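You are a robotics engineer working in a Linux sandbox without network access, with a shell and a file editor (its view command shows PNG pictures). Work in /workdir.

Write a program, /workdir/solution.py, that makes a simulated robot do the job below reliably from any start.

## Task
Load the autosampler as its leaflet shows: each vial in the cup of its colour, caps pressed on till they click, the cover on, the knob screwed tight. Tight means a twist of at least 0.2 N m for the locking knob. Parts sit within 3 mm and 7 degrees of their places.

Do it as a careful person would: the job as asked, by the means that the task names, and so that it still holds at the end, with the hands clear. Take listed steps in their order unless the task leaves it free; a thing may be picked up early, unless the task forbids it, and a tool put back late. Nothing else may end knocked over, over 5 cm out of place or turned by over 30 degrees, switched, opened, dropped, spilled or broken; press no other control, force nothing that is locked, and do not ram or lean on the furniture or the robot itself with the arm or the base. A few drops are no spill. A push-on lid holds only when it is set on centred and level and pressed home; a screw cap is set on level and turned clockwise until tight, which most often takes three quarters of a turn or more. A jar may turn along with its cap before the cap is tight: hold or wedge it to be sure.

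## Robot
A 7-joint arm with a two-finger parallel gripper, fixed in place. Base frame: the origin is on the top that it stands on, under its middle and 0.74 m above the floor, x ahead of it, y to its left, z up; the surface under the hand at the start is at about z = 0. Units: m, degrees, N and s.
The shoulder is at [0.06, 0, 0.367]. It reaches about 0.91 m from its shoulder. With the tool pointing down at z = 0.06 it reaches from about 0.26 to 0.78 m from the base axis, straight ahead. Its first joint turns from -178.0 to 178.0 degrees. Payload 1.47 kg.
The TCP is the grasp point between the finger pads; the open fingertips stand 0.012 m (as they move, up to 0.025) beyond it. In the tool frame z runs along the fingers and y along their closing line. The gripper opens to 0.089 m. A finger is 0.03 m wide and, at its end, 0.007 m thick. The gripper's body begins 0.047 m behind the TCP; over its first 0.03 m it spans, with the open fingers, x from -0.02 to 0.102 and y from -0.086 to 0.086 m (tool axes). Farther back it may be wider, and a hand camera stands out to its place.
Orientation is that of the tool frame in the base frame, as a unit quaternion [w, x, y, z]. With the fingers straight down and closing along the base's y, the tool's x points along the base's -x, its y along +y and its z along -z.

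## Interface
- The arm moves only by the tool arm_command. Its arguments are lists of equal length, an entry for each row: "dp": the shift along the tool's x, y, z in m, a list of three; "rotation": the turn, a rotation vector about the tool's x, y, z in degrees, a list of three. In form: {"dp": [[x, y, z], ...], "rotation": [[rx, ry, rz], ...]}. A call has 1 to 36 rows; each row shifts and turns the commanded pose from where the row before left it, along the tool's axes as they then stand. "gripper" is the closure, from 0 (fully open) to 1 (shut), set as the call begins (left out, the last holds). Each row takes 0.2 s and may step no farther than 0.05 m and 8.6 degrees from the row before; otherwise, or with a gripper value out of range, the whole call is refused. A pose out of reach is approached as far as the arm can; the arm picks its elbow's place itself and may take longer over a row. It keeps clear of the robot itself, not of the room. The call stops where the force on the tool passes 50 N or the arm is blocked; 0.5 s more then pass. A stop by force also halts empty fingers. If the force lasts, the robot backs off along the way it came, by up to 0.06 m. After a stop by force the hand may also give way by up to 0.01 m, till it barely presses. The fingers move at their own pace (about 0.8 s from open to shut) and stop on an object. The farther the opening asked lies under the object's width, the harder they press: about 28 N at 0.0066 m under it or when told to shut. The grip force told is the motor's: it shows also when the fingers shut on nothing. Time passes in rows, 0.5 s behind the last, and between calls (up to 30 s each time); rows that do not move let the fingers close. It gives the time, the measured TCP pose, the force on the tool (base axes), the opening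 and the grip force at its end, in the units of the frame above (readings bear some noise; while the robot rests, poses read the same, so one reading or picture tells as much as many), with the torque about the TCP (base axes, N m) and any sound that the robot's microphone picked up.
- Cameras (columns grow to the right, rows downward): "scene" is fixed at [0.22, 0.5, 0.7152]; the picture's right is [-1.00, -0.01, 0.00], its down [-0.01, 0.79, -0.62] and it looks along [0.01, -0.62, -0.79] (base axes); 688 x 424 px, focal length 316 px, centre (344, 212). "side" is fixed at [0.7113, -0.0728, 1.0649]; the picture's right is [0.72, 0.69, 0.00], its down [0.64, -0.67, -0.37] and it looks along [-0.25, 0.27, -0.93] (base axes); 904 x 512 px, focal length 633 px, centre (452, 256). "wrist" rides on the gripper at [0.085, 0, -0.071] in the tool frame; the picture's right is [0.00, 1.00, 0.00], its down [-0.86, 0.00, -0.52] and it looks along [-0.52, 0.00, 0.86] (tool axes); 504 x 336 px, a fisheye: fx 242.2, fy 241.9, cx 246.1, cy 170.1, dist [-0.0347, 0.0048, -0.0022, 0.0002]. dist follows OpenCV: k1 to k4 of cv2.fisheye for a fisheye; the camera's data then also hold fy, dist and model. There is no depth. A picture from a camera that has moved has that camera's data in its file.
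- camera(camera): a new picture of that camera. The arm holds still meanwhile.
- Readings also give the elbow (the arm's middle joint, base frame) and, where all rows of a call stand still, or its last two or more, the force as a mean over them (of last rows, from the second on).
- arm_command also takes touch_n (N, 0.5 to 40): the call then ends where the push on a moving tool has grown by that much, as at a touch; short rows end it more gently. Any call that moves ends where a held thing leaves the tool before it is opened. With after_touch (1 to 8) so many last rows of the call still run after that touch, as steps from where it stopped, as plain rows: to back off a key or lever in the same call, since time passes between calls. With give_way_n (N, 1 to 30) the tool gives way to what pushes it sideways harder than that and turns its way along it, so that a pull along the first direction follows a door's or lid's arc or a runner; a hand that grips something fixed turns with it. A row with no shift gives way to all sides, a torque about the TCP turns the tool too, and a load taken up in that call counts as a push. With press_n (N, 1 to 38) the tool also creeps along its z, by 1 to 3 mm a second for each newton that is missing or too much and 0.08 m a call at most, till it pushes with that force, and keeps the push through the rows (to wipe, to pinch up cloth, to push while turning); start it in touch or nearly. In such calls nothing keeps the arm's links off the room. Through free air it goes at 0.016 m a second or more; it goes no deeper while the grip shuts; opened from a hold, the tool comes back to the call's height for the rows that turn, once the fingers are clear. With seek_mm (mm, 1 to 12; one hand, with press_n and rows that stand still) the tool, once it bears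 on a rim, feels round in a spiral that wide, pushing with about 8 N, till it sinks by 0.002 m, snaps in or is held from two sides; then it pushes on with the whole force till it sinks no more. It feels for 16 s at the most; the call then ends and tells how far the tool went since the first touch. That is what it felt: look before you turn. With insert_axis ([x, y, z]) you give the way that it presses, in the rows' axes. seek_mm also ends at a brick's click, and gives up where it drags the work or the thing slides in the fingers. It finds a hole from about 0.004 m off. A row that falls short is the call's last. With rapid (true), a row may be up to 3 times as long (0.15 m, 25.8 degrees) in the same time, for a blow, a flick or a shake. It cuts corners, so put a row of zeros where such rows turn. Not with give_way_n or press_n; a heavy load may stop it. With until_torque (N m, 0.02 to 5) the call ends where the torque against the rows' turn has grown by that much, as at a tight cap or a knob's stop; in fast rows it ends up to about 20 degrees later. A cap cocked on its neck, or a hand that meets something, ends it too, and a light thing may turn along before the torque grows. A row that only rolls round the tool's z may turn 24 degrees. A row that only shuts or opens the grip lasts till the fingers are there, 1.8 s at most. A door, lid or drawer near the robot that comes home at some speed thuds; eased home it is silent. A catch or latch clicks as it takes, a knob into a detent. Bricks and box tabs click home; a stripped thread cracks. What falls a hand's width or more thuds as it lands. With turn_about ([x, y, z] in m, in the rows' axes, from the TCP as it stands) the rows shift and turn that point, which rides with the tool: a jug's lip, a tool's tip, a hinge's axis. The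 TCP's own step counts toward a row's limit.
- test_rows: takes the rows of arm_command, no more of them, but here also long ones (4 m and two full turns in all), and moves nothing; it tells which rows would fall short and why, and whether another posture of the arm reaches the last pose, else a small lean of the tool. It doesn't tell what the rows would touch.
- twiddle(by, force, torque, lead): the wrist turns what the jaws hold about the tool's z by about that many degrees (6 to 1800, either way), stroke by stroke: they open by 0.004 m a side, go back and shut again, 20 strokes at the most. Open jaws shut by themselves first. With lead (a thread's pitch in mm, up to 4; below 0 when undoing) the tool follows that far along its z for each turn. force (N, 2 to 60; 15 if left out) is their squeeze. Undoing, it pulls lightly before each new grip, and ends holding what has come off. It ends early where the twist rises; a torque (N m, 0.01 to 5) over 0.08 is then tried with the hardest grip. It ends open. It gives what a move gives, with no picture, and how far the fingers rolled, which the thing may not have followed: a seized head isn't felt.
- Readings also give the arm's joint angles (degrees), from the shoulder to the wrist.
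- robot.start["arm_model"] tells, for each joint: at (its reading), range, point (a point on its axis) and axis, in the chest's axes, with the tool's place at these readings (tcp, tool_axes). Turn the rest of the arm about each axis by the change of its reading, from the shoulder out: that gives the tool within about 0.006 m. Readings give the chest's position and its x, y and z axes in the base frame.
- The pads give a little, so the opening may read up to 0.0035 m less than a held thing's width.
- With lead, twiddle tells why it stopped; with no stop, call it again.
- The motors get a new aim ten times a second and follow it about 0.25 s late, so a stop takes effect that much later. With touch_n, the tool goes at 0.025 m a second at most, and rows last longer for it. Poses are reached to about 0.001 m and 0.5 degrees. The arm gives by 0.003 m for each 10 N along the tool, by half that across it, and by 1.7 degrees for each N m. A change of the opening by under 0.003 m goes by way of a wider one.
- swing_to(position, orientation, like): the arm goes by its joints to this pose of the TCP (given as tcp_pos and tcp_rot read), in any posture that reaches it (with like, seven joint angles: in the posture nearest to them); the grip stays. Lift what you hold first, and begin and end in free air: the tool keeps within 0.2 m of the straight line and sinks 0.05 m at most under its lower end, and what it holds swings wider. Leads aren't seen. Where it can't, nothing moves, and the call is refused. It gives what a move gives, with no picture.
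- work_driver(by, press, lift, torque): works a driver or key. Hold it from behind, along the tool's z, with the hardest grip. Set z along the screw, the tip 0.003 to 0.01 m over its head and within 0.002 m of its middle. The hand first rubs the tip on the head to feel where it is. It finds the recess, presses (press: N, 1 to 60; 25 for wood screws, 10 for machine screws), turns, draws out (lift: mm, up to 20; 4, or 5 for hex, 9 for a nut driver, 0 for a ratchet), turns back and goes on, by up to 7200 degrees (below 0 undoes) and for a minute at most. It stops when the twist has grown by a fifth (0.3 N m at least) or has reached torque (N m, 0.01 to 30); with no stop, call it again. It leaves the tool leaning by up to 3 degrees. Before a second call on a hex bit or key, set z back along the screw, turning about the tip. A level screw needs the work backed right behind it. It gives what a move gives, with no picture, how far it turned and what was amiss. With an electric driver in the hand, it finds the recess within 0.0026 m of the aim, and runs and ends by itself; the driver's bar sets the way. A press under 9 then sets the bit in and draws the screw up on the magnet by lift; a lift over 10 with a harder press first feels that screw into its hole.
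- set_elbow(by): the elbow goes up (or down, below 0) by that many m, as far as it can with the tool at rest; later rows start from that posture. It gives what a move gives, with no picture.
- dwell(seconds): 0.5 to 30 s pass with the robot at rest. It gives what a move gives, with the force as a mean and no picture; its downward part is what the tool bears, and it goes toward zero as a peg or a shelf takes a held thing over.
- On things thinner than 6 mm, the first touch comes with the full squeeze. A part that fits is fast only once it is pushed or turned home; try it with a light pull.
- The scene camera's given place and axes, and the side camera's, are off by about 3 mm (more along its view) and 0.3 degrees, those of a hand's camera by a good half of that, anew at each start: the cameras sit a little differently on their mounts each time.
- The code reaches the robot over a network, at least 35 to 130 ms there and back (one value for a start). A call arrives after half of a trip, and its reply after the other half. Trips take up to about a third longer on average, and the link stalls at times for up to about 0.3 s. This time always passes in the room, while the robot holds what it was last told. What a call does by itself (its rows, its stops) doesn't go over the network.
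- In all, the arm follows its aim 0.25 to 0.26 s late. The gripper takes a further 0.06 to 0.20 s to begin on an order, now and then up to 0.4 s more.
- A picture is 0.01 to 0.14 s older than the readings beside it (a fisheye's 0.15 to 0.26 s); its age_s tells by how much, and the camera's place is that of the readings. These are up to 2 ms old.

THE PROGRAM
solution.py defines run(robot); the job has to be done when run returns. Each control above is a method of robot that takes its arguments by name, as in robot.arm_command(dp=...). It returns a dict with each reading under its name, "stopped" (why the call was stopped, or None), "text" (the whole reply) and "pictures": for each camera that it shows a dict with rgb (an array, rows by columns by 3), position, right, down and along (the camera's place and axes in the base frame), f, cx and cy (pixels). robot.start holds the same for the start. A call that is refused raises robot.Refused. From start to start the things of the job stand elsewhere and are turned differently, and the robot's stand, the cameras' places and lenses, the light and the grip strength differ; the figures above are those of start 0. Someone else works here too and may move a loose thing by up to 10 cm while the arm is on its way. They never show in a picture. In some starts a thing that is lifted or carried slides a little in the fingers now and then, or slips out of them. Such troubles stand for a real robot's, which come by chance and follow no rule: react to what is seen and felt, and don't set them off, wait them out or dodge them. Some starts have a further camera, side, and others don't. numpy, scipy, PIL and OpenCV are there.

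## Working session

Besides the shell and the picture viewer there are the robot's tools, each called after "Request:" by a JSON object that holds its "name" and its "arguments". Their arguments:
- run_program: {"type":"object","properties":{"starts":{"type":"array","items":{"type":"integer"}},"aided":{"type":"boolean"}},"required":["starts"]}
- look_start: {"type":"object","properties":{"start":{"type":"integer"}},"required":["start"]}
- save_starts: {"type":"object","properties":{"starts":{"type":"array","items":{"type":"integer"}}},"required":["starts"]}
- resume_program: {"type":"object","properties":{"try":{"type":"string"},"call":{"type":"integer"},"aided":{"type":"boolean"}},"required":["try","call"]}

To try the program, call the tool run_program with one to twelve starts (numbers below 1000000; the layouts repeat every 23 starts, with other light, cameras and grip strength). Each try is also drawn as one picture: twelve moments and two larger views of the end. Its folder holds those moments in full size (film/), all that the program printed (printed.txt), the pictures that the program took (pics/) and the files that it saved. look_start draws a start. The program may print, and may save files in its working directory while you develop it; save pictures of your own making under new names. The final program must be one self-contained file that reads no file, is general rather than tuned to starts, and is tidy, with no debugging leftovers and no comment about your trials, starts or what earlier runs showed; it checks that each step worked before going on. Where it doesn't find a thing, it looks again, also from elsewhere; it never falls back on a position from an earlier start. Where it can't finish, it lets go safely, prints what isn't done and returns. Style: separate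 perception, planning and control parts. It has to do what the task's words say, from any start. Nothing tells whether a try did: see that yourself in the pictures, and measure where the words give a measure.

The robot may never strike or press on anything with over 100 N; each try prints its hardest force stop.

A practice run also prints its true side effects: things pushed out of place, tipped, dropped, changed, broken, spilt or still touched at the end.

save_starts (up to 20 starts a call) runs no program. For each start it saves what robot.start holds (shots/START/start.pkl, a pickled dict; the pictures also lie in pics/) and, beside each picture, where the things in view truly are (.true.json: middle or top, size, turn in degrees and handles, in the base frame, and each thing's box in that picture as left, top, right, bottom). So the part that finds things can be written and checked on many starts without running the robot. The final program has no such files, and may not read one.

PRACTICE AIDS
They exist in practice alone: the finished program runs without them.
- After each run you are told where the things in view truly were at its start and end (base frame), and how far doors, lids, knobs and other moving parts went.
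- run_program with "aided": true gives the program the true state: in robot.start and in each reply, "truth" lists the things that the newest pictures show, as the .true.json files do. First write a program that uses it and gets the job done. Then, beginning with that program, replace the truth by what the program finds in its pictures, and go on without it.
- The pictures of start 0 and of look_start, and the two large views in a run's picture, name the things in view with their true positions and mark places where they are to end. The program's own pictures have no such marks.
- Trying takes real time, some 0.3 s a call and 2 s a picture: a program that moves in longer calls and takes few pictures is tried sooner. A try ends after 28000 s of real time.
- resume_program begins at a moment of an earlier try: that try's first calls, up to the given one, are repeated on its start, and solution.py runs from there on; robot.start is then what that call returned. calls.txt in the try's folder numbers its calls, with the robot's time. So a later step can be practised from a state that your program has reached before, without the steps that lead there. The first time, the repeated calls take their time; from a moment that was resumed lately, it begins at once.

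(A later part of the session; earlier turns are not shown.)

```bash
cd /workdir && cat dev/p4*.py
```

```text
# =============================================================================
# Planning
# =============================================================================

SHOULDER = np.array([0.06, 0.0, 0.0])
ROLL_LIMIT = 150.0
NIMBLE_RADIUS = 0.42
HOVER = 0.07
RELEASE = 0.010  # how much wider than a part the fingers open to leave it
EVERY_YAW = np.arange(0.0, 360.0, 7.5)
EVERY_TILT = spread(45.0, 7.5)
RIGHTING_TILT = 52.0  # from here the hand can pitch a part by a right angle before its camera meets the floor


@dataclass
class Grip:
    """A part in the fingers: its pose in the tool frame, and its width between the pads."""
    part: Part
    held: np.ndarray
    width: float


def tool_pose(position, yaw, tilt=0.0):
    """Fingers down, the camera's side toward yaw, the tips tilted toward that side."""
    return frame(position, turn(z=yaw) @ np.diag([1.0, -1.0, -1.0]) @ turn(y=tilt))


def yaw_of(tool):
    return wrap(bearing(tool[:2, 1]) + 90.0)


def tilt_of(tool):
    return float(np.degrees(np.arctan2(tool[2, 0], -tool[2, 2])))


def azimuth(position):
    return bearing(position[:3] - SHOULDER)


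def roll_of(tool):
    """The tool's yaw from the arm's own direction, which the last joint has to give."""
    return wrap(yaw_of(tool) - azimuth(tool[:3, 3]))


def raised(tool, rise):
    return shifted(tool, rise * UP)


def backed_off(tool, distance):
    return tool @ frame([0.0, 0.0, -distance])


def approach(tool):
    """Poses on the way along the fingers to a grasp, the grasp itself first."""
    return [backed_off(tool, distance) for distance in (0.0, 0.015, 0.035, HOVER)]


def at_height(tool, height):
    return raised(tool, height - tool[2, 3])


def paced(poses, first=0.004, last=0.004, longest=0.035):
    """Rows along a line of poses: short near its ends, where the arm has to be exact, and long between."""
    lengths = [max(np.linalg.norm((b - a)[:3, 3]), 0.005 * np.linalg.norm(rotation_between(a, b)), 1e-9)
               for a, b in zip(poses, poses[1:])]
    marks, stops = np.r_[0.0, np.cumsum(lengths)], [0.0]
    while stops[-1] < marks[-1]:
        stops.append(stops[-1] + min(first + 0.3 * stops[-1], last + 0.25 * (marks[-1] - stops[-1]), longest))
    path = []
    for stop in np.array(stops[1:]) * marks[-1] / stops[-1]:
        k = min(np.searchsorted(marks, stop) - 1, len(lengths) - 1)
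        path.append(between(poses[k], poses[k + 1], (stop - marks[k]) / lengths[k]))
    return path


def sweep(start, goal, height, slope, pull):
    """Poses round the arm's first axis, rolling the way that its last joint allows.

    They climb to a height at a slope, and are pulled toward the radius at which the arm is most nimble.
    """
    ends = np.array([(level_distance(tool[:3, 3], SHOULDER), azimuth(tool[:3, 3]), tool[2, 3],
                      roll_of(tool), tilt_of(tool)) for tool in (start, goal)])
    change = ends[1] - ends[0]
    length = np.hypot(change[0], np.radians(change[1]) * ends[:, 0].mean())
    count = int(np.ceil(max(length / 0.025, np.hypot(change[1] + change[3], change[4]) / 15.0, 2 + 24 * pull)))
    shares = np.arange(1, count) / count
    stops = ends[0] + shares[:, None] * change
    ramps = np.minimum(ends[0, 2] + slope * length * shares, ends[1, 2] + slope * length * (1 - shares))
    stops[:, 2] = np.maximum(stops[:, 2], np.minimum(ramps, height))
    stops[:, 0] += pull * np.minimum(1.0, 2.0 * np.sin(np.pi * shares)) * (NIMBLE_RADIUS - stops[:, 0])
    return [start] + [tool_pose(SHOULDER + radius * heading(way) + z * UP, way + roll, tilt)
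                      for radius, way, z, roll, tilt in stops] + [goal]


class Kinematics:
    """The arm's joints, solved for many poses at once in the posture with the elbow up."""

    def __init__(self, start):
        model = start["arm_model"]
        chest = frame(start["chest position"], np.array(start["chest axes"]).T)
        self.zero, self.limits = np.radians(model["at"]), np.radians(model["range"])
        self.points = apply(chest, model["point"])
        self.axes = unit(np.array(model["axis"]) @ chest[:3, :3].T)
        self.tool = chest @ frame(model["tcp"], np.array(model["tool_axes"]).T)

    def forward(self, angles):
        pose = np.tile(np.eye(4), (len(angles), 1, 1))
        points, axes = [], []
        for point, axis, change in zip(self.points, self.axes, (angles - self.zero).T):
            points.append(pose[:, :3, :3] @ point + pose[:, :3, 3])
            axes.append(pose[:, :3, :3] @ axis)
            joint = np.tile(np.eye(4), (len(angles), 1, 1))
            joint[:, :3, :3] = Rotation.from_rotvec(np.outer(change, axis)).as_matrix()
            joint[:, :3, 3] = point - joint[:, :3, :3] @ point
            pose = pose @ joint
        return pose @ self.tool, np.stack(points, 1), np.stack(axes, 1)

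    def solve(self, tools):
        """Joint angles for each pose, and how far they keep from their limits (below 0: out of reach)."""
        angles = np.radians([(azimuth(t[:3, 3]), 25, 0, 110, 0, 45, -roll_of(t)) for t in tools])
        tools = np.array(tools)
        calm = np.tile(0.02 * np.eye(1, 7, 2), (len(tools), 1, 1))
        for _ in range(25):
            reached, points, axes = self.forward(angles)
            spin = Rotation.from_matrix(tools[:, :3, :3] @ reached[:, :3, :3].transpose(0, 2, 1)).as_rotvec()
            error = np.hstack([tools[:, :3, 3] - reached[:, :3, 3], 0.3 * spin, -0.02 * angles[:, 2:3]])
            motion = np.concatenate([np.cross(axes, reached[:, None, :3, 3] - points), 0.3 * axes], 2)
            slopes = np.concatenate([motion.transpose(0, 2, 1), calm], 1)
            back = slopes.transpose(0, 2, 1)
            step = np.linalg.solve(back @ slopes + 2e-5 * np.eye(7), back @ error[..., None])[..., 0]
            angles = np.clip(angles + np.clip(step, -0.3, 0.3), *self.limits.T)
        angles, limits = np.degrees(angles), np.degrees(self.limits)
        margin = np.minimum(angles - limits[:, 0], limits[:, 1] - angles)
        margin[:, 3] = np.minimum(margin[:, 3], angles[:, 3] - 35.0)
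        margin[:, [4, 6]] -= 15.0
        return angles, np.where(np.linalg.norm(error[:, :6], axis=1) < 0.002, margin.min(1), -1.0)


@functools.lru_cache
def hand_points(gap):
    """Points over the surface of the hand and the wrist."""
    clouds = []
    wrist = np.array([[(-0.05, -0.05, -0.30), (0.05, 0.05, -0.17)]])
    for low, high in np.concatenate([hand_boxes(gap), wrist]):
        step = 0.006 if high[2] > -0.03 else 0.011 if high[2] > -0.07 else 0.025
        points = grid(*(np.linspace(a, b, int(np.ceil((b - a) / step)) + 1) for a, b in zip(low, high)))
        clouds.append(points[box_distance(points, low, high) > -1e-6])
    return np.concatenate(clouds)


def shape_points(shape):
    """Points over the side of each of a shape's cylinders."""
    return np.array([(x, y, z) + radius * heading(angle) for x, y, radius, bottom, top in shape.solids
                     for z in np.linspace(bottom, top, 4) for angle in np.arange(0, 360, 0.4 / radius)])


class Surroundings:
    """What the hand has to keep clear of: the fixtures and the given (shape, pose) pairs."""

    def __init__(self, station, things):
        self.station, self.to_station = station, inverse(station)
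        self.things = [(shape, pose[:3, 3], inverse(pose)) for shape, pose in things]
        self.to_leaflet = inverse(station @ frame([0.0, LEAFLET_FOOT, 0.0], turn(x=-LEAFLET_LEAN)))

    def over_floor(self, points):
        """Height of the lowest point over the bench, the tray or its lip."""
        x, y, z = apply(self.to_station, points).T
        beyond = np.maximum.reduce([TRAY[0] - x, x - TRAY[1], TRAY[2] - y, y - TRAY[3]])
        floor = np.select([beyond > 0.002, beyond > -TRAY_LIP_WIDTH - 0.002], [0.0, TRAY_LIP], TRAY_FLOOR)
        return float((z - floor).min())

    def floor_is_clear(self, points):
        return self.over_floor(points) > 0.0008

    def clearance(self, points):
        """Distance from the points to the nearest fixture or thing."""
        local = apply(self.to_station, points)
        half = HOUSING_HALF
        gaps = [box_distance(local, (-half, -half, -1.0), (half, half, HOUSING_TOP)),
                solid_distance(local, (0, 0, 0.050, 0.0, PLATTER_TOP)),
                solid_distance(local, (0, 0, 0.006, 0.0, SPINDLE_TOP)),
                WALL_Y - local[:, 1] - 0.01,
                box_distance(apply(self.to_leaflet, points), (LEAFLET_X[0], 0.0, -0.1),
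                             (LEAFLET_X[1], 0.2, LEAFLET_LENGTH)) - 0.006,
                box_distance(points, *STAND.boxes[0]) - 0.003,
                solid_distance(points, STAND.solids[0])]
        gaps += [solid_distance(points, column) - 0.015 for column in STAND.solids[1:]]
        low, high = points.min(0), points.max(0)
        for shape, position, to_shape in self.things:
            if box_distance(position, low, high) < shape.radius + shape.height + 0.02:
                near = apply(to_shape, points[np.linalg.norm(points - position, axis=1) < shape.radius + 0.09])
                gaps += [solid_distance(near, solid) for solid in shape.solids if len(near)]
        return float(min(gap.min() for gap in gaps))

    def hand_clearance(self, tools, gap):
        """The least clearance of the hand over these poses; below 0 if it would touch the floor."""
        points = np.concatenate([apply(tool, hand_points(round(gap, 3))) for tool in tools])
        return self.clearance(points) if self.floor_is_clear(points) else -1.0


def best_pose(kinematics, options, judge):
    """The best of some (cost, tool poses) options that the arm reaches, or None. The judge adds a cost."""
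    options = [(cost + sum(0.04 * abs(roll_of(tool)) for tool in tools), tools) for cost, tools in options
               if all(abs(roll_of(tool)) <= ROLL_LIMIT for tool in tools)]
    options.sort(key=lambda option: option[0])
    best = (np.inf, None)
    for first in range(0, len(options), 50):
        batch = [option for option in options[first:first + 50] if option[0] < best[0]]
        if not batch:
            break
        margins = kinematics.solve([tool for _, tools in batch for tool in tools])[1]
        for (cost, tools), margin in zip(batch, margins.reshape(len(batch), -1).min(1)):
            cost += 2.0 * max(0.0, 12.0 - margin)
            if margin > 2.0 and cost < best[0]:
                best = min(best, (cost + judge(tools), tools), key=lambda option: option[0])
    return best[1]


def crowding(clearance, least=0.002, ample=0.007):
    """The cost of a narrow clearance."""
    return np.inf if clearance < least else 60.0 * max(0.0, ample - clearance) / (ample - least)


def plan_look(kinematics, surroundings, target, distance, roll=0.0, tilt=0.0):
    """A pose, near this roll and tilt, whose picture has the target in its free upper part."""
    options = []
    for own_roll, own_tilt, stretch in grid(spread(ROLL_LIMIT, 15.0), np.arange(-30, 51, 10), [1.0, 1.25, 1.5]):
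        tool = tool_pose((0, 0, 0), azimuth(target) + own_roll, own_tilt)
        in_tool = CAMERA_MOUNT[:3, 3] + distance * stretch * (turn(y=-19.0) @ UP)
        tool = shifted(tool, target - tool[:3, :3] @ in_tool)
        options.append((0.3 * abs(own_roll - roll) + abs(own_tilt - tilt) + 80 * (stretch - 1), [tool]))
    found = best_pose(kinematics, options, lambda tools: crowding(
        surroundings.hand_clearance([tools[0], raised(tools[0], 0.06)], FULL_GAP), 0.015, 0.022))
    return found and found[0]


def plan_travel(kinematics, surroundings, start, goal, body):
    """Rows up, across and down that keep the body's points clear, as low as may be; None if there are none."""
    def cloud(tools):
        return np.concatenate([apply(tool, body) for tool in tools])

    def slack(tools):
        points = cloud(tools)
        return min(surroundings.over_floor(points) - 0.06, surroundings.clearance(points), 0.022)

    def way_out(tool):
        """The nearest free pose straight above, or else back along the fingers."""
        lines = [[leave(tool, distance) for distance in np.arange(0.0, 0.2, 0.015)] for leave in (raised, backed_off)]
        lines = [line[:1 + np.argmax([round(slack([pose]), 3) for pose in line])] for line in lines]
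        return max(lines, key=lambda line: min(round(surroundings.clearance(cloud(line[1:] or line)), 3), 0.004))[-1]

    ends = [way_out(start), way_out(goal)]
    for pull, height, slope in itertools.product((0.0, 1.0), (0.0, 0.18, 0.23, 0.29, 0.36), (1.0, 5.0)):
        across = sweep(*ends, height, slope, pull)
        if slack(across) > slack(ends) - 0.004 and kinematics.solve(across[2:-1] + across[-1:])[1].min() > -0.5:
            return (paced([start, ends[0]], last=0.012) + paced(across, 0.012, 0.008)
                    + paced([ends[1], goal], first=0.008))
    return None


def waiting_pose(toward, height):
    """A pose in free air, toward a point, that the arm reaches with ease."""
    return tool_pose(SHOULDER + NIMBLE_RADIUS * heading(azimuth(toward)) + height * UP, azimuth(toward))


def plan_route(kinematics, surroundings, start, goal, body):
    """Rows to a goal: straight there, or else by way of a pose in front of the station."""
    path = plan_travel(kinematics, surroundings, start, goal, body)
    for height in (0.24, 0.33):
        if path is None:
            stop = waiting_pose(surroundings.station[:3, 3], height)
            legs = [plan_travel(kinematics, surroundings, *ends, body) for ends in ((start, stop), (stop, goal))]
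            path = legs[0] + legs[1] if all(legs) else None
    return path


def grip_width(part, tool):
    """How wide a part is between the pads: across it, or from end to end."""
    return part.shape.height if abs(part.pose[:3, 2] @ tool[:3, 1]) > 0.7 else GRIP_WIDTH[part.kind]


def grasp_pose(part, yaw, tilt, inset=None, lift=0.0):
    """The tool pose that closes on a part.

    The fingertips' lowest corner stands at the grip's height plus a lift, and an inset beyond the part's middle.
    """
    if inset is None:
        insets = (0.016, 0.008, 0.0035, 0.002) if part.colour else (0.016, 0.013, 0.006, 0.004)
        inset = np.interp(abs(tilt), (0.0, 7.5, 27.0, RIGHTING_TILT), insets)
    side = 1.0 if tilt >= 0.0 else -1.0
    rise = part.shape.radius if part.lean == 90.0 else part.shape.height / 2
    height = lift + (GRIP_HEIGHT[part.kind] if part.lean == 0.0 else LOWEST_GRIP)
    tool = tool_pose(part.middle + (height - rise) * UP - side * inset * heading(yaw), yaw, tilt)
    if part.lean == 0.0:
        slant = part.pose[:3, :3] @ turn(z=-bearing(part.pose[:3, 0]))
        tool = frame(part.middle, slant) @ shifted(tool, -part.middle)
    return tool @ frame([side * PAD_HALF_WIDTH, 0.0, -fingertip(grip_width(part, tool))])


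def plain_grasps(part, yaws, tilts):
    """(cost, tool pose) pairs; an upright hand is the cheapest."""
    return [(1.5 * abs(tilt) + 70.0 * (tilt != 0.0), grasp_pose(part, yaw, tilt)) for yaw, tilt in grid(yaws, tilts)]


def edge_grasps(part, yaws):
    """(cost, tool pose) pairs that use only an edge of the pads, for a part that lies close to something."""
    widest = part.shape.radius + 0.001 if part.lean == 90.0 else part.shape.solids[0][4]
    grasps = []
    for yaw, tilt, inset, lift in grid(yaws, EVERY_TILT, (0.003, 0.010, 0.016, 0.022, 0.028), (0.0, 0.004)):
        bite = widest - LOWEST_GRIP - lift - inset * np.tan(np.radians(abs(tilt)))
        if bite > 0.0025 and inset < 0.029 * np.cos(np.radians(tilt)):
            grasps.append((abs(tilt) + 2e4 * max(0.0, 0.008 - bite), grasp_pose(part, yaw, tilt, inset, lift)))
    return grasps


def grasp_choices(part):
    """Lists of grasps, the handiest first, each with the lean that the part is then to be set down in.

    None stands for straight to its seat. One that is upside down is righted by way of its side.
    """
    yaws, near_yaws = EVERY_YAW, EVERY_YAW
    if part.lean == 90.0:
        yaws = bearing(-part.pose[:3, 2]) + np.arange(0.0, 360.0, 90.0)
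        near_yaws = grid(yaws, spread(15.0, 7.5)).sum(1)
        yield plain_grasps(part, yaws[:1], [RIGHTING_TILT]), 0.0
    elif part.lean == 180.0:
        yield plain_grasps(part, yaws, [RIGHTING_TILT]), 90.0
    elif part.colour:
        yield plain_grasps(part, yaws, [0.0]), None
    else:
        yield plain_grasps(part, bearing(part.pose[:3, 0]) + HUB_FLATS, spread(30.0, 7.5)), None
    yield plain_grasps(part, yaws, EVERY_TILT), part.lean
    yield edge_grasps(part, near_yaws), part.lean


def best_gap(surroundings, tool, part):
    """The opening that keeps the fingers clearest on their way down, and its clearance."""
    width = grip_width(part, tool)
    if not surroundings.floor_is_clear(apply(tool, hand_points(round(width, 3)))):
        return width, -1.0
    gaps = width + np.array([0.017, 0.011, 0.007])
    clearances = [surroundings.hand_clearance(approach(tool), gap) for gap in gaps]
    return gaps[np.argmax(clearances)], max(clearances)


def plan_grasp(kinematics, surroundings, part, seat):
    """A grasp and its lean, as in grasp_choices; None if there is none.

    The carousel and the cover are not turned in the hand, so their grasp has to reach the seat as well.
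    """
    def judge(tools):
        cost = crowding(best_gap(surroundings, tools[0], part)[1])
        return cost + (crowding(surroundings.hand_clearance(tools[2:], 0.05), 0.003) if tools[2:] else 0.0)

    for grasps, lean in grasp_choices(part):
        options = [(cost, [tool, backed_off(tool, HOVER)]) for cost, tool in grasps]
        if lean is None and not part.colour:
            for _, tools in options:
                home = seat @ inverse(part.pose) @ tools[0]
                tools += [home, raised(home, ENTRY[part.kind] - HOME[part.kind] + 0.03)]
        found = best_pose(kinematics, options, judge)
        if found:
            return found[0], lean
    return None


def plan_release(kinematics, surroundings, width, options, least=0.002):
    """The best of some lists of tool poses to let go of a part, which is done in the first pose."""
    found = best_pose(kinematics, [(0.0, tools) for tools in options], lambda tools: crowding(
        surroundings.hand_clearance(tools, width + RELEASE), least))
    return found and found[0]


def free_spots(station, parts, part, reach, count=8):
    """Level spots, about so far from the shoulder, where there is room to set a part down; the handiest first."""
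    local = grid(np.arange(-0.42, 0.43, 0.02), np.arange(-0.34, 0.11, 0.02), [0.0])
    x, y, _ = local.T
    from_lip = abs(np.maximum.reduce([TRAY[0] - x, x - TRAY[1], TRAY[2] - y, y - TRAY[3]]))
    spots = apply(station, local)
    spots[:, 2] = floor_under(station, spots)
    room = np.min([np.maximum(abs(x), abs(y)) - HOUSING_HALF - 0.02, LEAFLET_FOOT - 0.03 - y]
                  + [np.linalg.norm((spots - other.middle)[:, :2], axis=1) - other.shape.radius for other in parts], 0)
    room, radius = room - part.shape.radius, np.linalg.norm((spots - SHOULDER)[:, :2], axis=1)
    cost = (np.linalg.norm(spots - part.middle, axis=1) + 4.0 * np.maximum(0.06 - room, 0.0)
            + 4.0 * np.maximum(abs(radius - reach) - 0.11, 0.0))
    cost[(from_lip < part.shape.radius + 0.025) | (room < 0.015)] = np.inf
    chosen = []
    while len(chosen) < count and np.isfinite(cost.min()):
        chosen.append(spots[cost.argmin()])
        cost[np.linalg.norm(spots - chosen[-1], axis=1) < 0.06] = np.inf
    return chosen


def plan_set_down(kinematics, surroundings, grip, spot, lean):
    """The tool pose that leaves a held part on a spot, such that the next grasp can right it or take it level."""
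    part, body, options = grip.part, hand_points(round(grip.width, 3)), []
    for yaw, spin in grid(EVERY_YAW[::2], [0.0, 180.0] if lean == 90.0 else [0.0]):
        placed = replace(part, pose=resting(part.shape, spot, lean, yaw) @ frame(rotation=turn(z=spin)))
        tool = placed.pose @ inverse(grip.held)
        drop = max(0.0, spot[2] + 0.0015 - apply(tool, body)[:, 2].min())
        if drop < 0.016:
            again = grasp_pose(placed, yaw + 180.0 if lean == 90.0 else yaw_of(tool), RIGHTING_TILT if lean else 0.0)
            options.append([raised(tool, drop), raised(tool, HOVER)] + approach(again))
    return plan_release(kinematics, surroundings, grip.width, options, 0.005)
```

```bash
cd /workdir && cat dev/p2*.py; cat dev/hook.py; cat dev/e14.py
```

```text
# =============================================================================
# Perception: pictures and outline fitting
# =============================================================================

NO_SHIFT = np.zeros((1, 3))


def sample(image, pixels):
    """Interpolated values of an image at an array of pixel positions."""
    flat = np.asarray(pixels, np.float32).reshape(-1, 2)
    rows = len(flat) // 1024 + 1
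    padded = np.zeros((rows * 1024, 2), np.float32)
    padded[:len(flat)] = flat
    values = cv2.remap(image, padded.reshape(rows, 1024, 2), None, cv2.INTER_LINEAR)
    return values.reshape(rows * 1024, -1)[:len(flat)].reshape(np.shape(pixels)[:-1] + image.shape[2:])


def hsv(image):
    """Hue in degrees, saturation and brightness of an image, as three arrays."""
    return np.moveaxis(cv2.cvtColor(np.asarray(image, np.float32), cv2.COLOR_RGB2HSV), -1, 0)


def looks(colour, reading):
    """Whether a hue, saturation and brightness go with a colour's name."""
    hue, saturation, brightness = reading
    if colour == "white":
        return (saturation < 0.25) & (brightness > 0.3)
    return (saturation >= 0.25) & (abs(wrap(hue - HUES[colour])) < (12.0 if HUES[colour] < 60 else 25.0))


def behind_boxes(points, eye, boxes):
    """Whether the line of sight from the eye to each point crosses a box."""
    way = (points - eye)[:, None, :] + 1e-9
    a, b = (boxes[:, 0] - eye) / way, (boxes[:, 1] - eye) / way
    enter, leave = np.minimum(a, b).max(-1), np.maximum(a, b).min(-1)
    return ((enter < leave) & (enter > 0) & (enter < 1)).any(-1)


def behind_solids(points, eye, solids, margin):
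    """Whether the line of sight from each point to the eye crosses a cylinder."""
    if not len(solids):
        return np.zeros(len(points), bool)
    solids = np.asarray(solids, float)
    way = (eye - points)[:, None, :] + 1e-9
    a = (solids[:, 3] - margin - points[:, None, 2]) / way[..., 2]
    b = (solids[:, 4] + margin - points[:, None, 2]) / way[..., 2]
    enter, leave = np.maximum(np.minimum(a, b), 0.0), np.minimum(np.maximum(a, b), 1.0)
    offset = points[:, None, :2] - solids[:, :2]
    nearest = np.clip(-(offset * way[..., :2]).sum(-1) / (way[..., :2] ** 2).sum(-1), enter, leave)
    miss = np.linalg.norm(offset + nearest[..., None] * way[..., :2], axis=-1)
    return ((enter < leave) & (miss < solids[:, 2] + margin)).any(-1)


class View:
    """One picture with its camera. A wrist picture also knows the hand in it."""

    def __init__(self, picture, gap=None, mount_error=np.eye(4)):
        axes = np.array([picture["right"], picture["down"], picture["along"]], float).T
        self.given = frame(picture["position"], Rotation.from_matrix(axes).as_matrix())
        self.pose = self.given @ mount_error
        self.focal = np.array([picture["f"], picture.get("fy", picture["f"])], float)
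        self.centre = np.array([picture["cx"], picture["cy"]], float)
        self.lens = np.array(picture["dist"], float) if picture.get("model") == "fisheye" else None
        self.rgb = np.asarray(picture["rgb"], np.float32)
        self.gap = gap
        self._tints = {}

    @property
    def eye(self):
        return self.pose[:3, 3]

    @property
    def tool(self):
        return self.given @ inverse(CAMERA_MOUNT)

    def _distort(self, angle):
        return 1.0 + np.polyval(np.append(self.lens[::-1], 0.0), angle ** 2)

    def project(self, points, pose=None):
        local = apply(inverse(self.pose if pose is None else pose), points)
        if self.lens is None:
            return local[..., :2] / np.maximum(local[..., 2:], 1e-3) * self.focal + self.centre
        radial = np.hypot(local[..., 0], local[..., 1]) + 1e-12
        angle = np.minimum(np.arctan2(radial, local[..., 2]), 1.5)
        return local[..., :2] * (angle * self._distort(angle) / radial)[..., None] * self.focal + self.centre

    def project_shifted(self, points, shifts):
        """Pixels of the points for each of some small shifts."""
        probes = self.project(points + 0.001 * np.eye(4, 3, -1)[:, None])
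        return probes[0] + np.tensordot(shifts / 0.001, probes[1:] - probes[0], 1)

    def pixel_size(self, point):
        return float(np.linalg.norm(point - self.eye) / self.focal[0])

    def in_frame(self, pixels):
        rows, columns = self.rgb.shape[:2]
        inside = ((pixels > 3) & (pixels < (columns - 4, rows - 4))).all(-1)
        if self.lens is not None:
            inside &= np.linalg.norm(pixels - (columns / 2, rows / 2), axis=-1) < 0.475 * columns
        return inside

    def sees(self, points, margin=0.002):
        """Whether points are in the frame and not behind the hand, grown by the margin."""
        seen = self.in_frame(self.project(points))
        if self.gap is not None:
            to_tool = inverse(self.tool)
            boxes = hand_boxes(self.gap)[:9] + np.array([-margin, margin])[:, None]
            seen &= ~behind_boxes(apply(to_tool, points), apply(to_tool, self.eye), boxes)
        return seen

    def white(self):
        """The colour of the light, from the pale and nearly grey pixels."""
        colours = self.rgb[::4, ::4].reshape(-1, 3)
        brightness = colours.mean(1)
        grey = colours[np.ptp(colours, axis=1) <= np.maximum(0.3 * brightness, 8.0)]
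        return np.median(grey[grey.mean(1) >= np.percentile(grey.mean(1), 80)], 0) + 1.0

    def tint(self, colour):
        """An image that is 1 where the picture has this colour, and 0 elsewhere."""
        if colour not in self._tints:
            smooth = cv2.GaussianBlur(self.rgb, (0, 0), 0.8) + 2.0
            self._tints[colour] = looks(colour, hsv(smooth / self.white)).astype(np.float32)
        return self._tints[colour]

    def gradients(self):
        smooth = cv2.GaussianBlur(self.rgb, (0, 0), 0.6)
        return [cv2.Scharr(smooth, -1, dx, 1 - dx) / 32.0 for dx in (1, 0)]

    def edge_field(self):
        """Edge direction as a doubled-angle vector, of length 1 on any clear edge."""
        gx, gy = self.gradients
        xx, yy, xy = (gx * gx).sum(-1), (gy * gy).sum(-1), (gx * gy).sum(-1)
        floor = max(8.0 * float(np.percentile((xx + yy)[self.rgb.sum(-1) > 60], 35)), 6.0)
        return np.dstack([xx - yy, 2 * xy]) / (xx + yy + floor)[..., None]

    def clutter(self):
        """How much edge of all directions lies round each pixel: high at small things, low along lines."""
        length = cv2.GaussianBlur(np.linalg.norm(self.edge_field, axis=-1), (0, 0), 6.0)
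        return length - np.linalg.norm(cv2.GaussianBlur(self.edge_field, (0, 0), 6.0), axis=-1)


def contour(shape, eye, spacing):
    """Points and tangents of the edges that a shape shows to an eye in its frame."""
    points, tangents = [], []
    for x, y, radius, z in shape.rings:
        angles = np.linspace(0, 2 * np.pi, int(np.clip(6.3 * radius / spacing, 10, 90)), endpoint=False)
        outward = np.stack([np.cos(angles), np.sin(angles), 0 * angles], -1)
        points.append((x, y, z) + radius * outward)
        tangents.append(np.cross(UP, outward))
    lines = list(shape.lines)
    for x, y, radius, bottom, top in shape.solids:
        distance = level_distance(eye, (x, y))
        if distance > 1.5 * radius and top - bottom > 0.009:
            for side in (-1, 1):
                angle = bearing(eye[:2] - (x, y)) + side * np.degrees(np.arccos(radius / distance))
                foot = (x, y, 0.0) + radius * heading(angle)
                lines.append((foot + bottom * UP, foot + top * UP))
    for start, end in np.array(lines, float).reshape(-1, 2, 3):
        seen_length = np.linalg.norm(np.cross(end - start, unit(eye - start)))
        count = int(min(seen_length / spacing, 40))
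        points.append(start + ((np.arange(count) + 0.5) / max(count, 1))[:, None] * (end - start))
        tangents.append(np.tile(unit(end - start), (count, 1)))
    points, tangents = np.concatenate(points), np.concatenate(tangents)
    shown = ~behind_solids(points, eye, shape.solids, -0.0008)
    return points[shown], tangents[shown]


def unobstructed(view, points, others, held=False):
    """Which points show in a view, given the other (shape, pose) pairs around."""
    shown = view.sees(points, -0.002 if held else 0.002)
    for shape, pose in others:
        local, eye = apply(inverse(pose), points), apply(inverse(pose), view.eye)
        shown &= ~behind_solids(local, eye, shape.solids, 0.001)
        if shape.boxes:
            shown &= ~behind_boxes(local, eye, np.array(shape.boxes))
    return shown


def outline(shape, pose, view, others=(), held=False):
    """The visible edge points of a shape, their normals in the picture, and the visible share."""
    spacing = 2.5 * view.pixel_size(apply(pose, shape.height / 2 * UP))
    points, tangents = contour(shape, apply(inverse(pose), view.eye), spacing)
    shown = unobstructed(view, apply(pose, points), others, held)
    points, tangents = points[shown], tangents[shown]
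    along = unit(view.project(apply(pose, points + 1e-4 * tangents)) - view.project(apply(pose, points)))
    return points, along[:, ::-1] * (1, -1), float(shown.mean())


def edge_agreement(view, pixels, normals):
    """How well the picture's edges follow an outline: 1 for a full match, 0 for none or for mere stripes."""
    doubled = np.stack([normals[:, 0] ** 2 - normals[:, 1] ** 2, 2 * normals[:, 0] * normals[:, 1]], -1)
    doubled -= doubled.mean(0)
    return (sample(view.edge_field, pixels) * doubled).sum(-1).mean(-1) / max((doubled ** 2).sum(-1).mean(), 0.3)


def match(shape, pose, views, shifts=NO_SHIFT, others=(), held=False):
    """Edge agreement of a shape for each shift, averaged over the views that show it."""
    total, weights = np.zeros(len(shifts)), 0.0
    for view in views:
        points, normals, share = outline(shape, pose, view, others, held)
        if share > (0.12 if held else 0.3) and len(points) > 8:
            weight = share * np.sqrt(len(points))
            total += weight * edge_agreement(view, view.project_shifted(apply(pose, points), shifts), normals)
            weights += weight
    return total / max(weights, 1e-9)


def support(shape, pose, views, others):
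    """Less than 1 where the views show only fragments of an outline, which may match anything."""
    return min(sum(outline(shape, pose, view, others)[2] for view in views) / 1.3, 1.0)


def skin_points(skin, pose, view, others):
    """The points of a skin that face a camera and show in its picture."""
    outward = np.array([heading(angle) for angle in range(0, 360, 15)])
    points = apply(pose, np.concatenate([radius * outward + z * UP for radius, z, _ in skin]))
    normals = np.concatenate([np.tile(UP, (24, 1)) if up else outward for _, _, up in skin]) @ pose[:3, :3].T
    return points[((unit(view.eye - points) * normals).sum(1) > 0.35) & unobstructed(view, points, others)]


def colour_share(shape, pose, views, colour, shifts=NO_SHIFT, others=()):
    """How much of a shape's skin shows in a colour, for each shift."""
    hits = [sample(view.tint(colour), view.project_shifted(skin_points(shape.skin, pose, view, others), shifts))
            for view in views]
    return sum(hit.sum(-1) for hit in hits) / max(sum(hit.shape[-1] for hit in hits), 1)


def nearest_edges(view, pixels, normals, reach):
    """Offset to the best edge along each normal, in pixels, and a weight for it."""
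    steps = spread(reach + 0.5, 0.25)
    probes = pixels[:, None] + steps[:, None] * normals[:, None]
    gx, gy = (sample(image, probes) for image in view.gradients)
    nx, ny = normals[:, None, :1], normals[:, None, 1:]
    across = np.linalg.norm(gx * nx + gy * ny, axis=-1)
    along = np.linalg.norm(gx * ny - gy * nx, axis=-1)
    before, middle, after = across[:, :-4], across[:, 2:-2], across[:, 4:]
    peaks = (middle >= before) & (middle >= after) & (middle > 1.5 * along[:, 2:-2])
    merit = peaks * np.sqrt(middle) * np.exp(-(steps[2:-2] / reach) ** 2)
    at = np.arange(len(pixels)), merit.argmax(1)
    bend = np.minimum(before[at] - 2 * middle[at] + after[at], -1e-6)
    offset = steps[2:-2][at[1]] + np.clip(0.25 * (before[at] - after[at]) / bend, -0.5, 0.5)
    return offset, peaks[at] * middle[at] / (middle[at] + 6.0)


@dataclass
class Unknown:
    """A shape whose pose is sought. Each row of play is a twist by which it may be off."""
    shape: Shape
    pose: np.ndarray
    play: np.ndarray
    others: tuple = ()
    held: bool = False


def play(x=0.0, y=0.0, z=0.0, roll=0.0, pitch=0.0, yaw=0.0):
    rows = np.diag([x, y, z, roll, pitch, yaw])
    return rows[rows.any(1)]


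MOUNT_PLAY = play(0.002, 0.002, 0.002, 0.2, 0.2, 0.2)


def fit(unknowns, views, mount_play=play(), reaches=(3.0, 2.0, 1.5, 1.2)):
    """Move the unknowns, and the camera on its mount, until the outlines lie on the edges."""
    starts, cameras = [u.pose for u in unknowns], [view.pose for view in views]
    plays = [u.play for u in unknowns] + [mount_play]
    cuts = np.cumsum([len(rows) for rows in plays])

    def moves(values):
        return [twist(part @ rows) for part, rows in zip(np.split(values, cuts[:-1]), plays)]

    def misses(values, pairs):
        *own, mount = moves(values)
        return np.concatenate([
            ((views[v].project(apply(starts[k] @ own[k], points), cameras[v] @ mount) - edges) * normals).sum(1)
            for k, v, points, normals, edges, _ in pairs])

    values = np.zeros(cuts[-1])
    for reach in reaches:
        pairs = []
        for (k, unknown), (v, view) in itertools.product(enumerate(unknowns), enumerate(views)):
            points, normals, _ = outline(unknown.shape, unknown.pose, view, unknown.others, unknown.held)
            if len(points) > 5:
                pixels = view.project(apply(unknown.pose, points))
                offsets, weights = nearest_edges(view, pixels, normals, reach)
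                pairs.append((k, v, points, normals, pixels + offsets[:, None] * normals, weights))
        if not pairs:
            return
        miss, strength = misses(values, pairs), np.concatenate([pair[-1] for pair in pairs])
        slopes = np.stack([misses(values + 0.01 * row, pairs) - miss for row in np.eye(len(values))], 1) / 0.01
        step = np.zeros_like(values)
        for _ in range(5):
            weights = strength / (1 + ((miss + slopes @ step) / (0.35 * reach)) ** 2)
            weighted = slopes.T * weights
            step = -np.linalg.solve(weighted @ slopes + np.eye(len(values)), weighted @ miss + values)
        values = values + step
        *own, mount = moves(values)
        for unknown, start, move in zip(unknowns, starts, own):
            unknown.pose = start @ move
        for view, camera in zip(views, cameras):
            view.pose = camera @ mount


def refine(shape, pose, views, rows, others=(), held=False):
    unknown = Unknown(shape, pose, rows, others, held)
    fit([unknown], views)
    return unknown.pose


def slide(shape, pose, views, reach, others=(), colour=""):
    """The level shift of a shape, within reach, that matches the views best; also in colour, if one is given."""
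    step = max(1.2 * min(view.pixel_size(pose[:3, 3]) for view in views), reach / 20)
    shifts = grid(spread(reach, step), spread(reach, step), [0.0])
    scores = match(shape, pose, views, shifts, others)
    if colour:
        scores *= colour_share(shape, pose, views, colour, shifts, others)
    return shifted(pose, shifts[scores.argmax()]), float(scores.max())


def rough_station(views):
    """Where the dark tray with its white housing best explains the pictures."""
    cell, half = 0.008, 55
    xs, ys = np.arange(-0.7, 1.45, cell), np.arange(-1.3, 1.3, cell)
    points = grid(xs, ys, [0.02])
    evidence = np.zeros(len(points), np.float32)
    for view in views:
        seen = view.sees(points)
        colours = sample(cv2.GaussianBlur(view.rgb, (0, 0), 1.0), view.project(points[seen])) + 5.0
        brightness = colours.mean(1)
        light = brightness > np.percentile(brightness, 75)
        balanced = colours / np.median(colours[light] / brightness[light, None], 0)
        grey = np.exp(-(np.ptp(balanced, axis=1) / brightness / 0.2) ** 2)
        evidence[seen] += grey * np.tanh(3.0 * np.log(brightness / (0.55 * np.median(brightness[light]))))
    evidence = evidence.reshape(len(xs), len(ys))
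    offsets = grid(spread(half * cell, cell), spread(half * cell, cell), [0.0])
    distance = np.hypot(points[:, 0], points[:, 1]).reshape(evidence.shape)
    best = (-np.inf, None)
    for yaw in np.arange(0.0, 360.0, 3.0):
        x, y, _ = (offsets @ turn(z=yaw)).T
        beyond = np.maximum.reduce([TRAY[0] - x, x - TRAY[1], TRAY[2] - y, y - TRAY[3]])
        template = np.where(beyond < 0, -1.0, (beyond < 0.05) * 1.0)
        template[np.maximum(abs(x), abs(y)) < HOUSING_HALF] = 3.0
        side = int(np.sqrt(len(template)))
        scores = cv2.filter2D(evidence, -1, template.reshape(side, side).astype(np.float32),
                              borderType=cv2.BORDER_CONSTANT)
        scores[(distance < 0.25) | (distance > 0.9)] = -np.inf
        i, j = np.unravel_index(scores.argmax(), scores.shape)
        if scores[i, j] > best[0]:
            best = (scores[i, j], frame([xs[i], ys[j], 0.0], turn(z=yaw)))
    return best[1]




# ---- development log
import json as _json, time as _time, pickle as _pickle
np.set_printoptions(precision=4, suppress=True, linewidth=170)
_call, _look = Arm.call, Arm.look
_log = open("log.txt", "a")
_n = [0]
def log(*a):
    print(*a, file=_log, flush=True)
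def note(tag, *a):
    if len(a) == 4 and isinstance(a[1], np.ndarray) and a[1].shape == (4, 4):
        log(tag, str(a[0]), 'was', np.round(a[1][:3, 3] * 1e3, 1), 'd', np.round((a[2] - a[1])[:3, 3] * 1e3, 1), 'rot', np.round(a[1][:3, :3] @ rotation_between(a[1], a[2]), 1), 'score %.2f' % a[3])
    else: log(tag, *a)
def _logged_call(self, name, **k):
    r = _call(self, name, **k); _n[0] += 1
    if name == 'camera':
        self.truth = r.get('truth'); return r
    skip = ('text', 'pictures', 'truth', 'tcp_pos', 'tcp_rot', 'ft_force', 'wrist_torque', 'finger_gap', 'grip_force', 'joint angles', 'elbow', 'chest position', 'chest axes', 'clock', 'stopped', 'mean force', "joints allow a turn about the tool's z of")
    extra = {a: (b[:260] if isinstance(b, str) else b) for a, b in r.items() if a not in skip}
    if r['stopped'] and not any(a.startswith('stopped') for a in extra): extra['stopped'] = r['stopped']
    opts = {a: (np.round(b, 3).tolist() if not isinstance(b, bool) else b) for a, b in k.items() if a not in ('dp', 'rotation', 'position', 'orientation', 'like', 'insert_axis')}
    log('  #%d %.1f %s n%d %s ->' % (_n[0], r['clock'], name[:5], len(k.get('dp', [])), opts or ''), np.round(self.pose[:3, 3] * 1e3, 1), 'r%.0f t%.1f' % (roll_of(self.pose), tilt_of(self.pose)),
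        'F', np.round(r.get('mean force', r['ft_force']), 1), 'Tz%.2f' % r['wrist_torque'][2] if r['finger_gap'] > 0.027 and r['grip_force'] > 20 else '', 'g%.1f/%.0f' % (r['finger_gap'] * 1e3, r['grip_force']), 'q3=%d' % r['joint angles'][2], extra or '')
    return r
_pics = [0]
def _logged_look(self):
    v = _look(self); _pics[0] += 1; v.number = _pics[0]
    log('  #%d picture %d' % (_n[0], _pics[0]), 'rerr', np.round(self.reading_error * 1e3, 1), 'pose-aim', np.round((self.pose - self.aim)[:3, 3] * 1e3, 1))
    with open('views.jsonl', 'a') as f:
        f.write(_json.dumps(dict(gap=self.gap, mount=self.mount_error.tolist(), clock=self.reading['clock'], call=_n[0], truth=self.truth)) + '\n')
    return v
Arm.call, Arm.look = _logged_call, _logged_look

# ---- experiment: tighten from a resumed moment, then measure the knob by undoing it
def undo_curve(arm):
    arm.move(at_height(arm.aim, 0.1635) @ frame(rotation=turn(z=30.0 if roll_of(arm.aim) > -60 else 0.0)))
    arm.set_gap(0.0); y0 = yaw_of(arm.pose); out = []
    for k in range(20):
        arm.follow([arm.aim @ frame(rotation=turn(z=-z)) for z in (1.0, 2.0, 3.0)], rest=0)
        out.append('%.0f:%.2f' % (wrap(yaw_of(arm.pose) - y0), -arm.reading['wrist_torque'][2]))
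    print('undo', ' '.join(out)); arm.set_gap(0.044)
def run(robot):
    global Kinematics
    Kinematics = lambda start: None
    job = Job.__new__(Job); job.arm = arm = Arm(robot)
    for extra in (0, 1):
        job.grip = Grip(Part("knob", np.eye(4)), np.eye(4), 0.03)
        job.tighten()
        if extra:
            arm.move(at_height(arm.aim, 0.1635))
            print('overturned', [arm.wind(9.0) for _ in range(3)], arm.sounds)
        undo_curve(arm)
```

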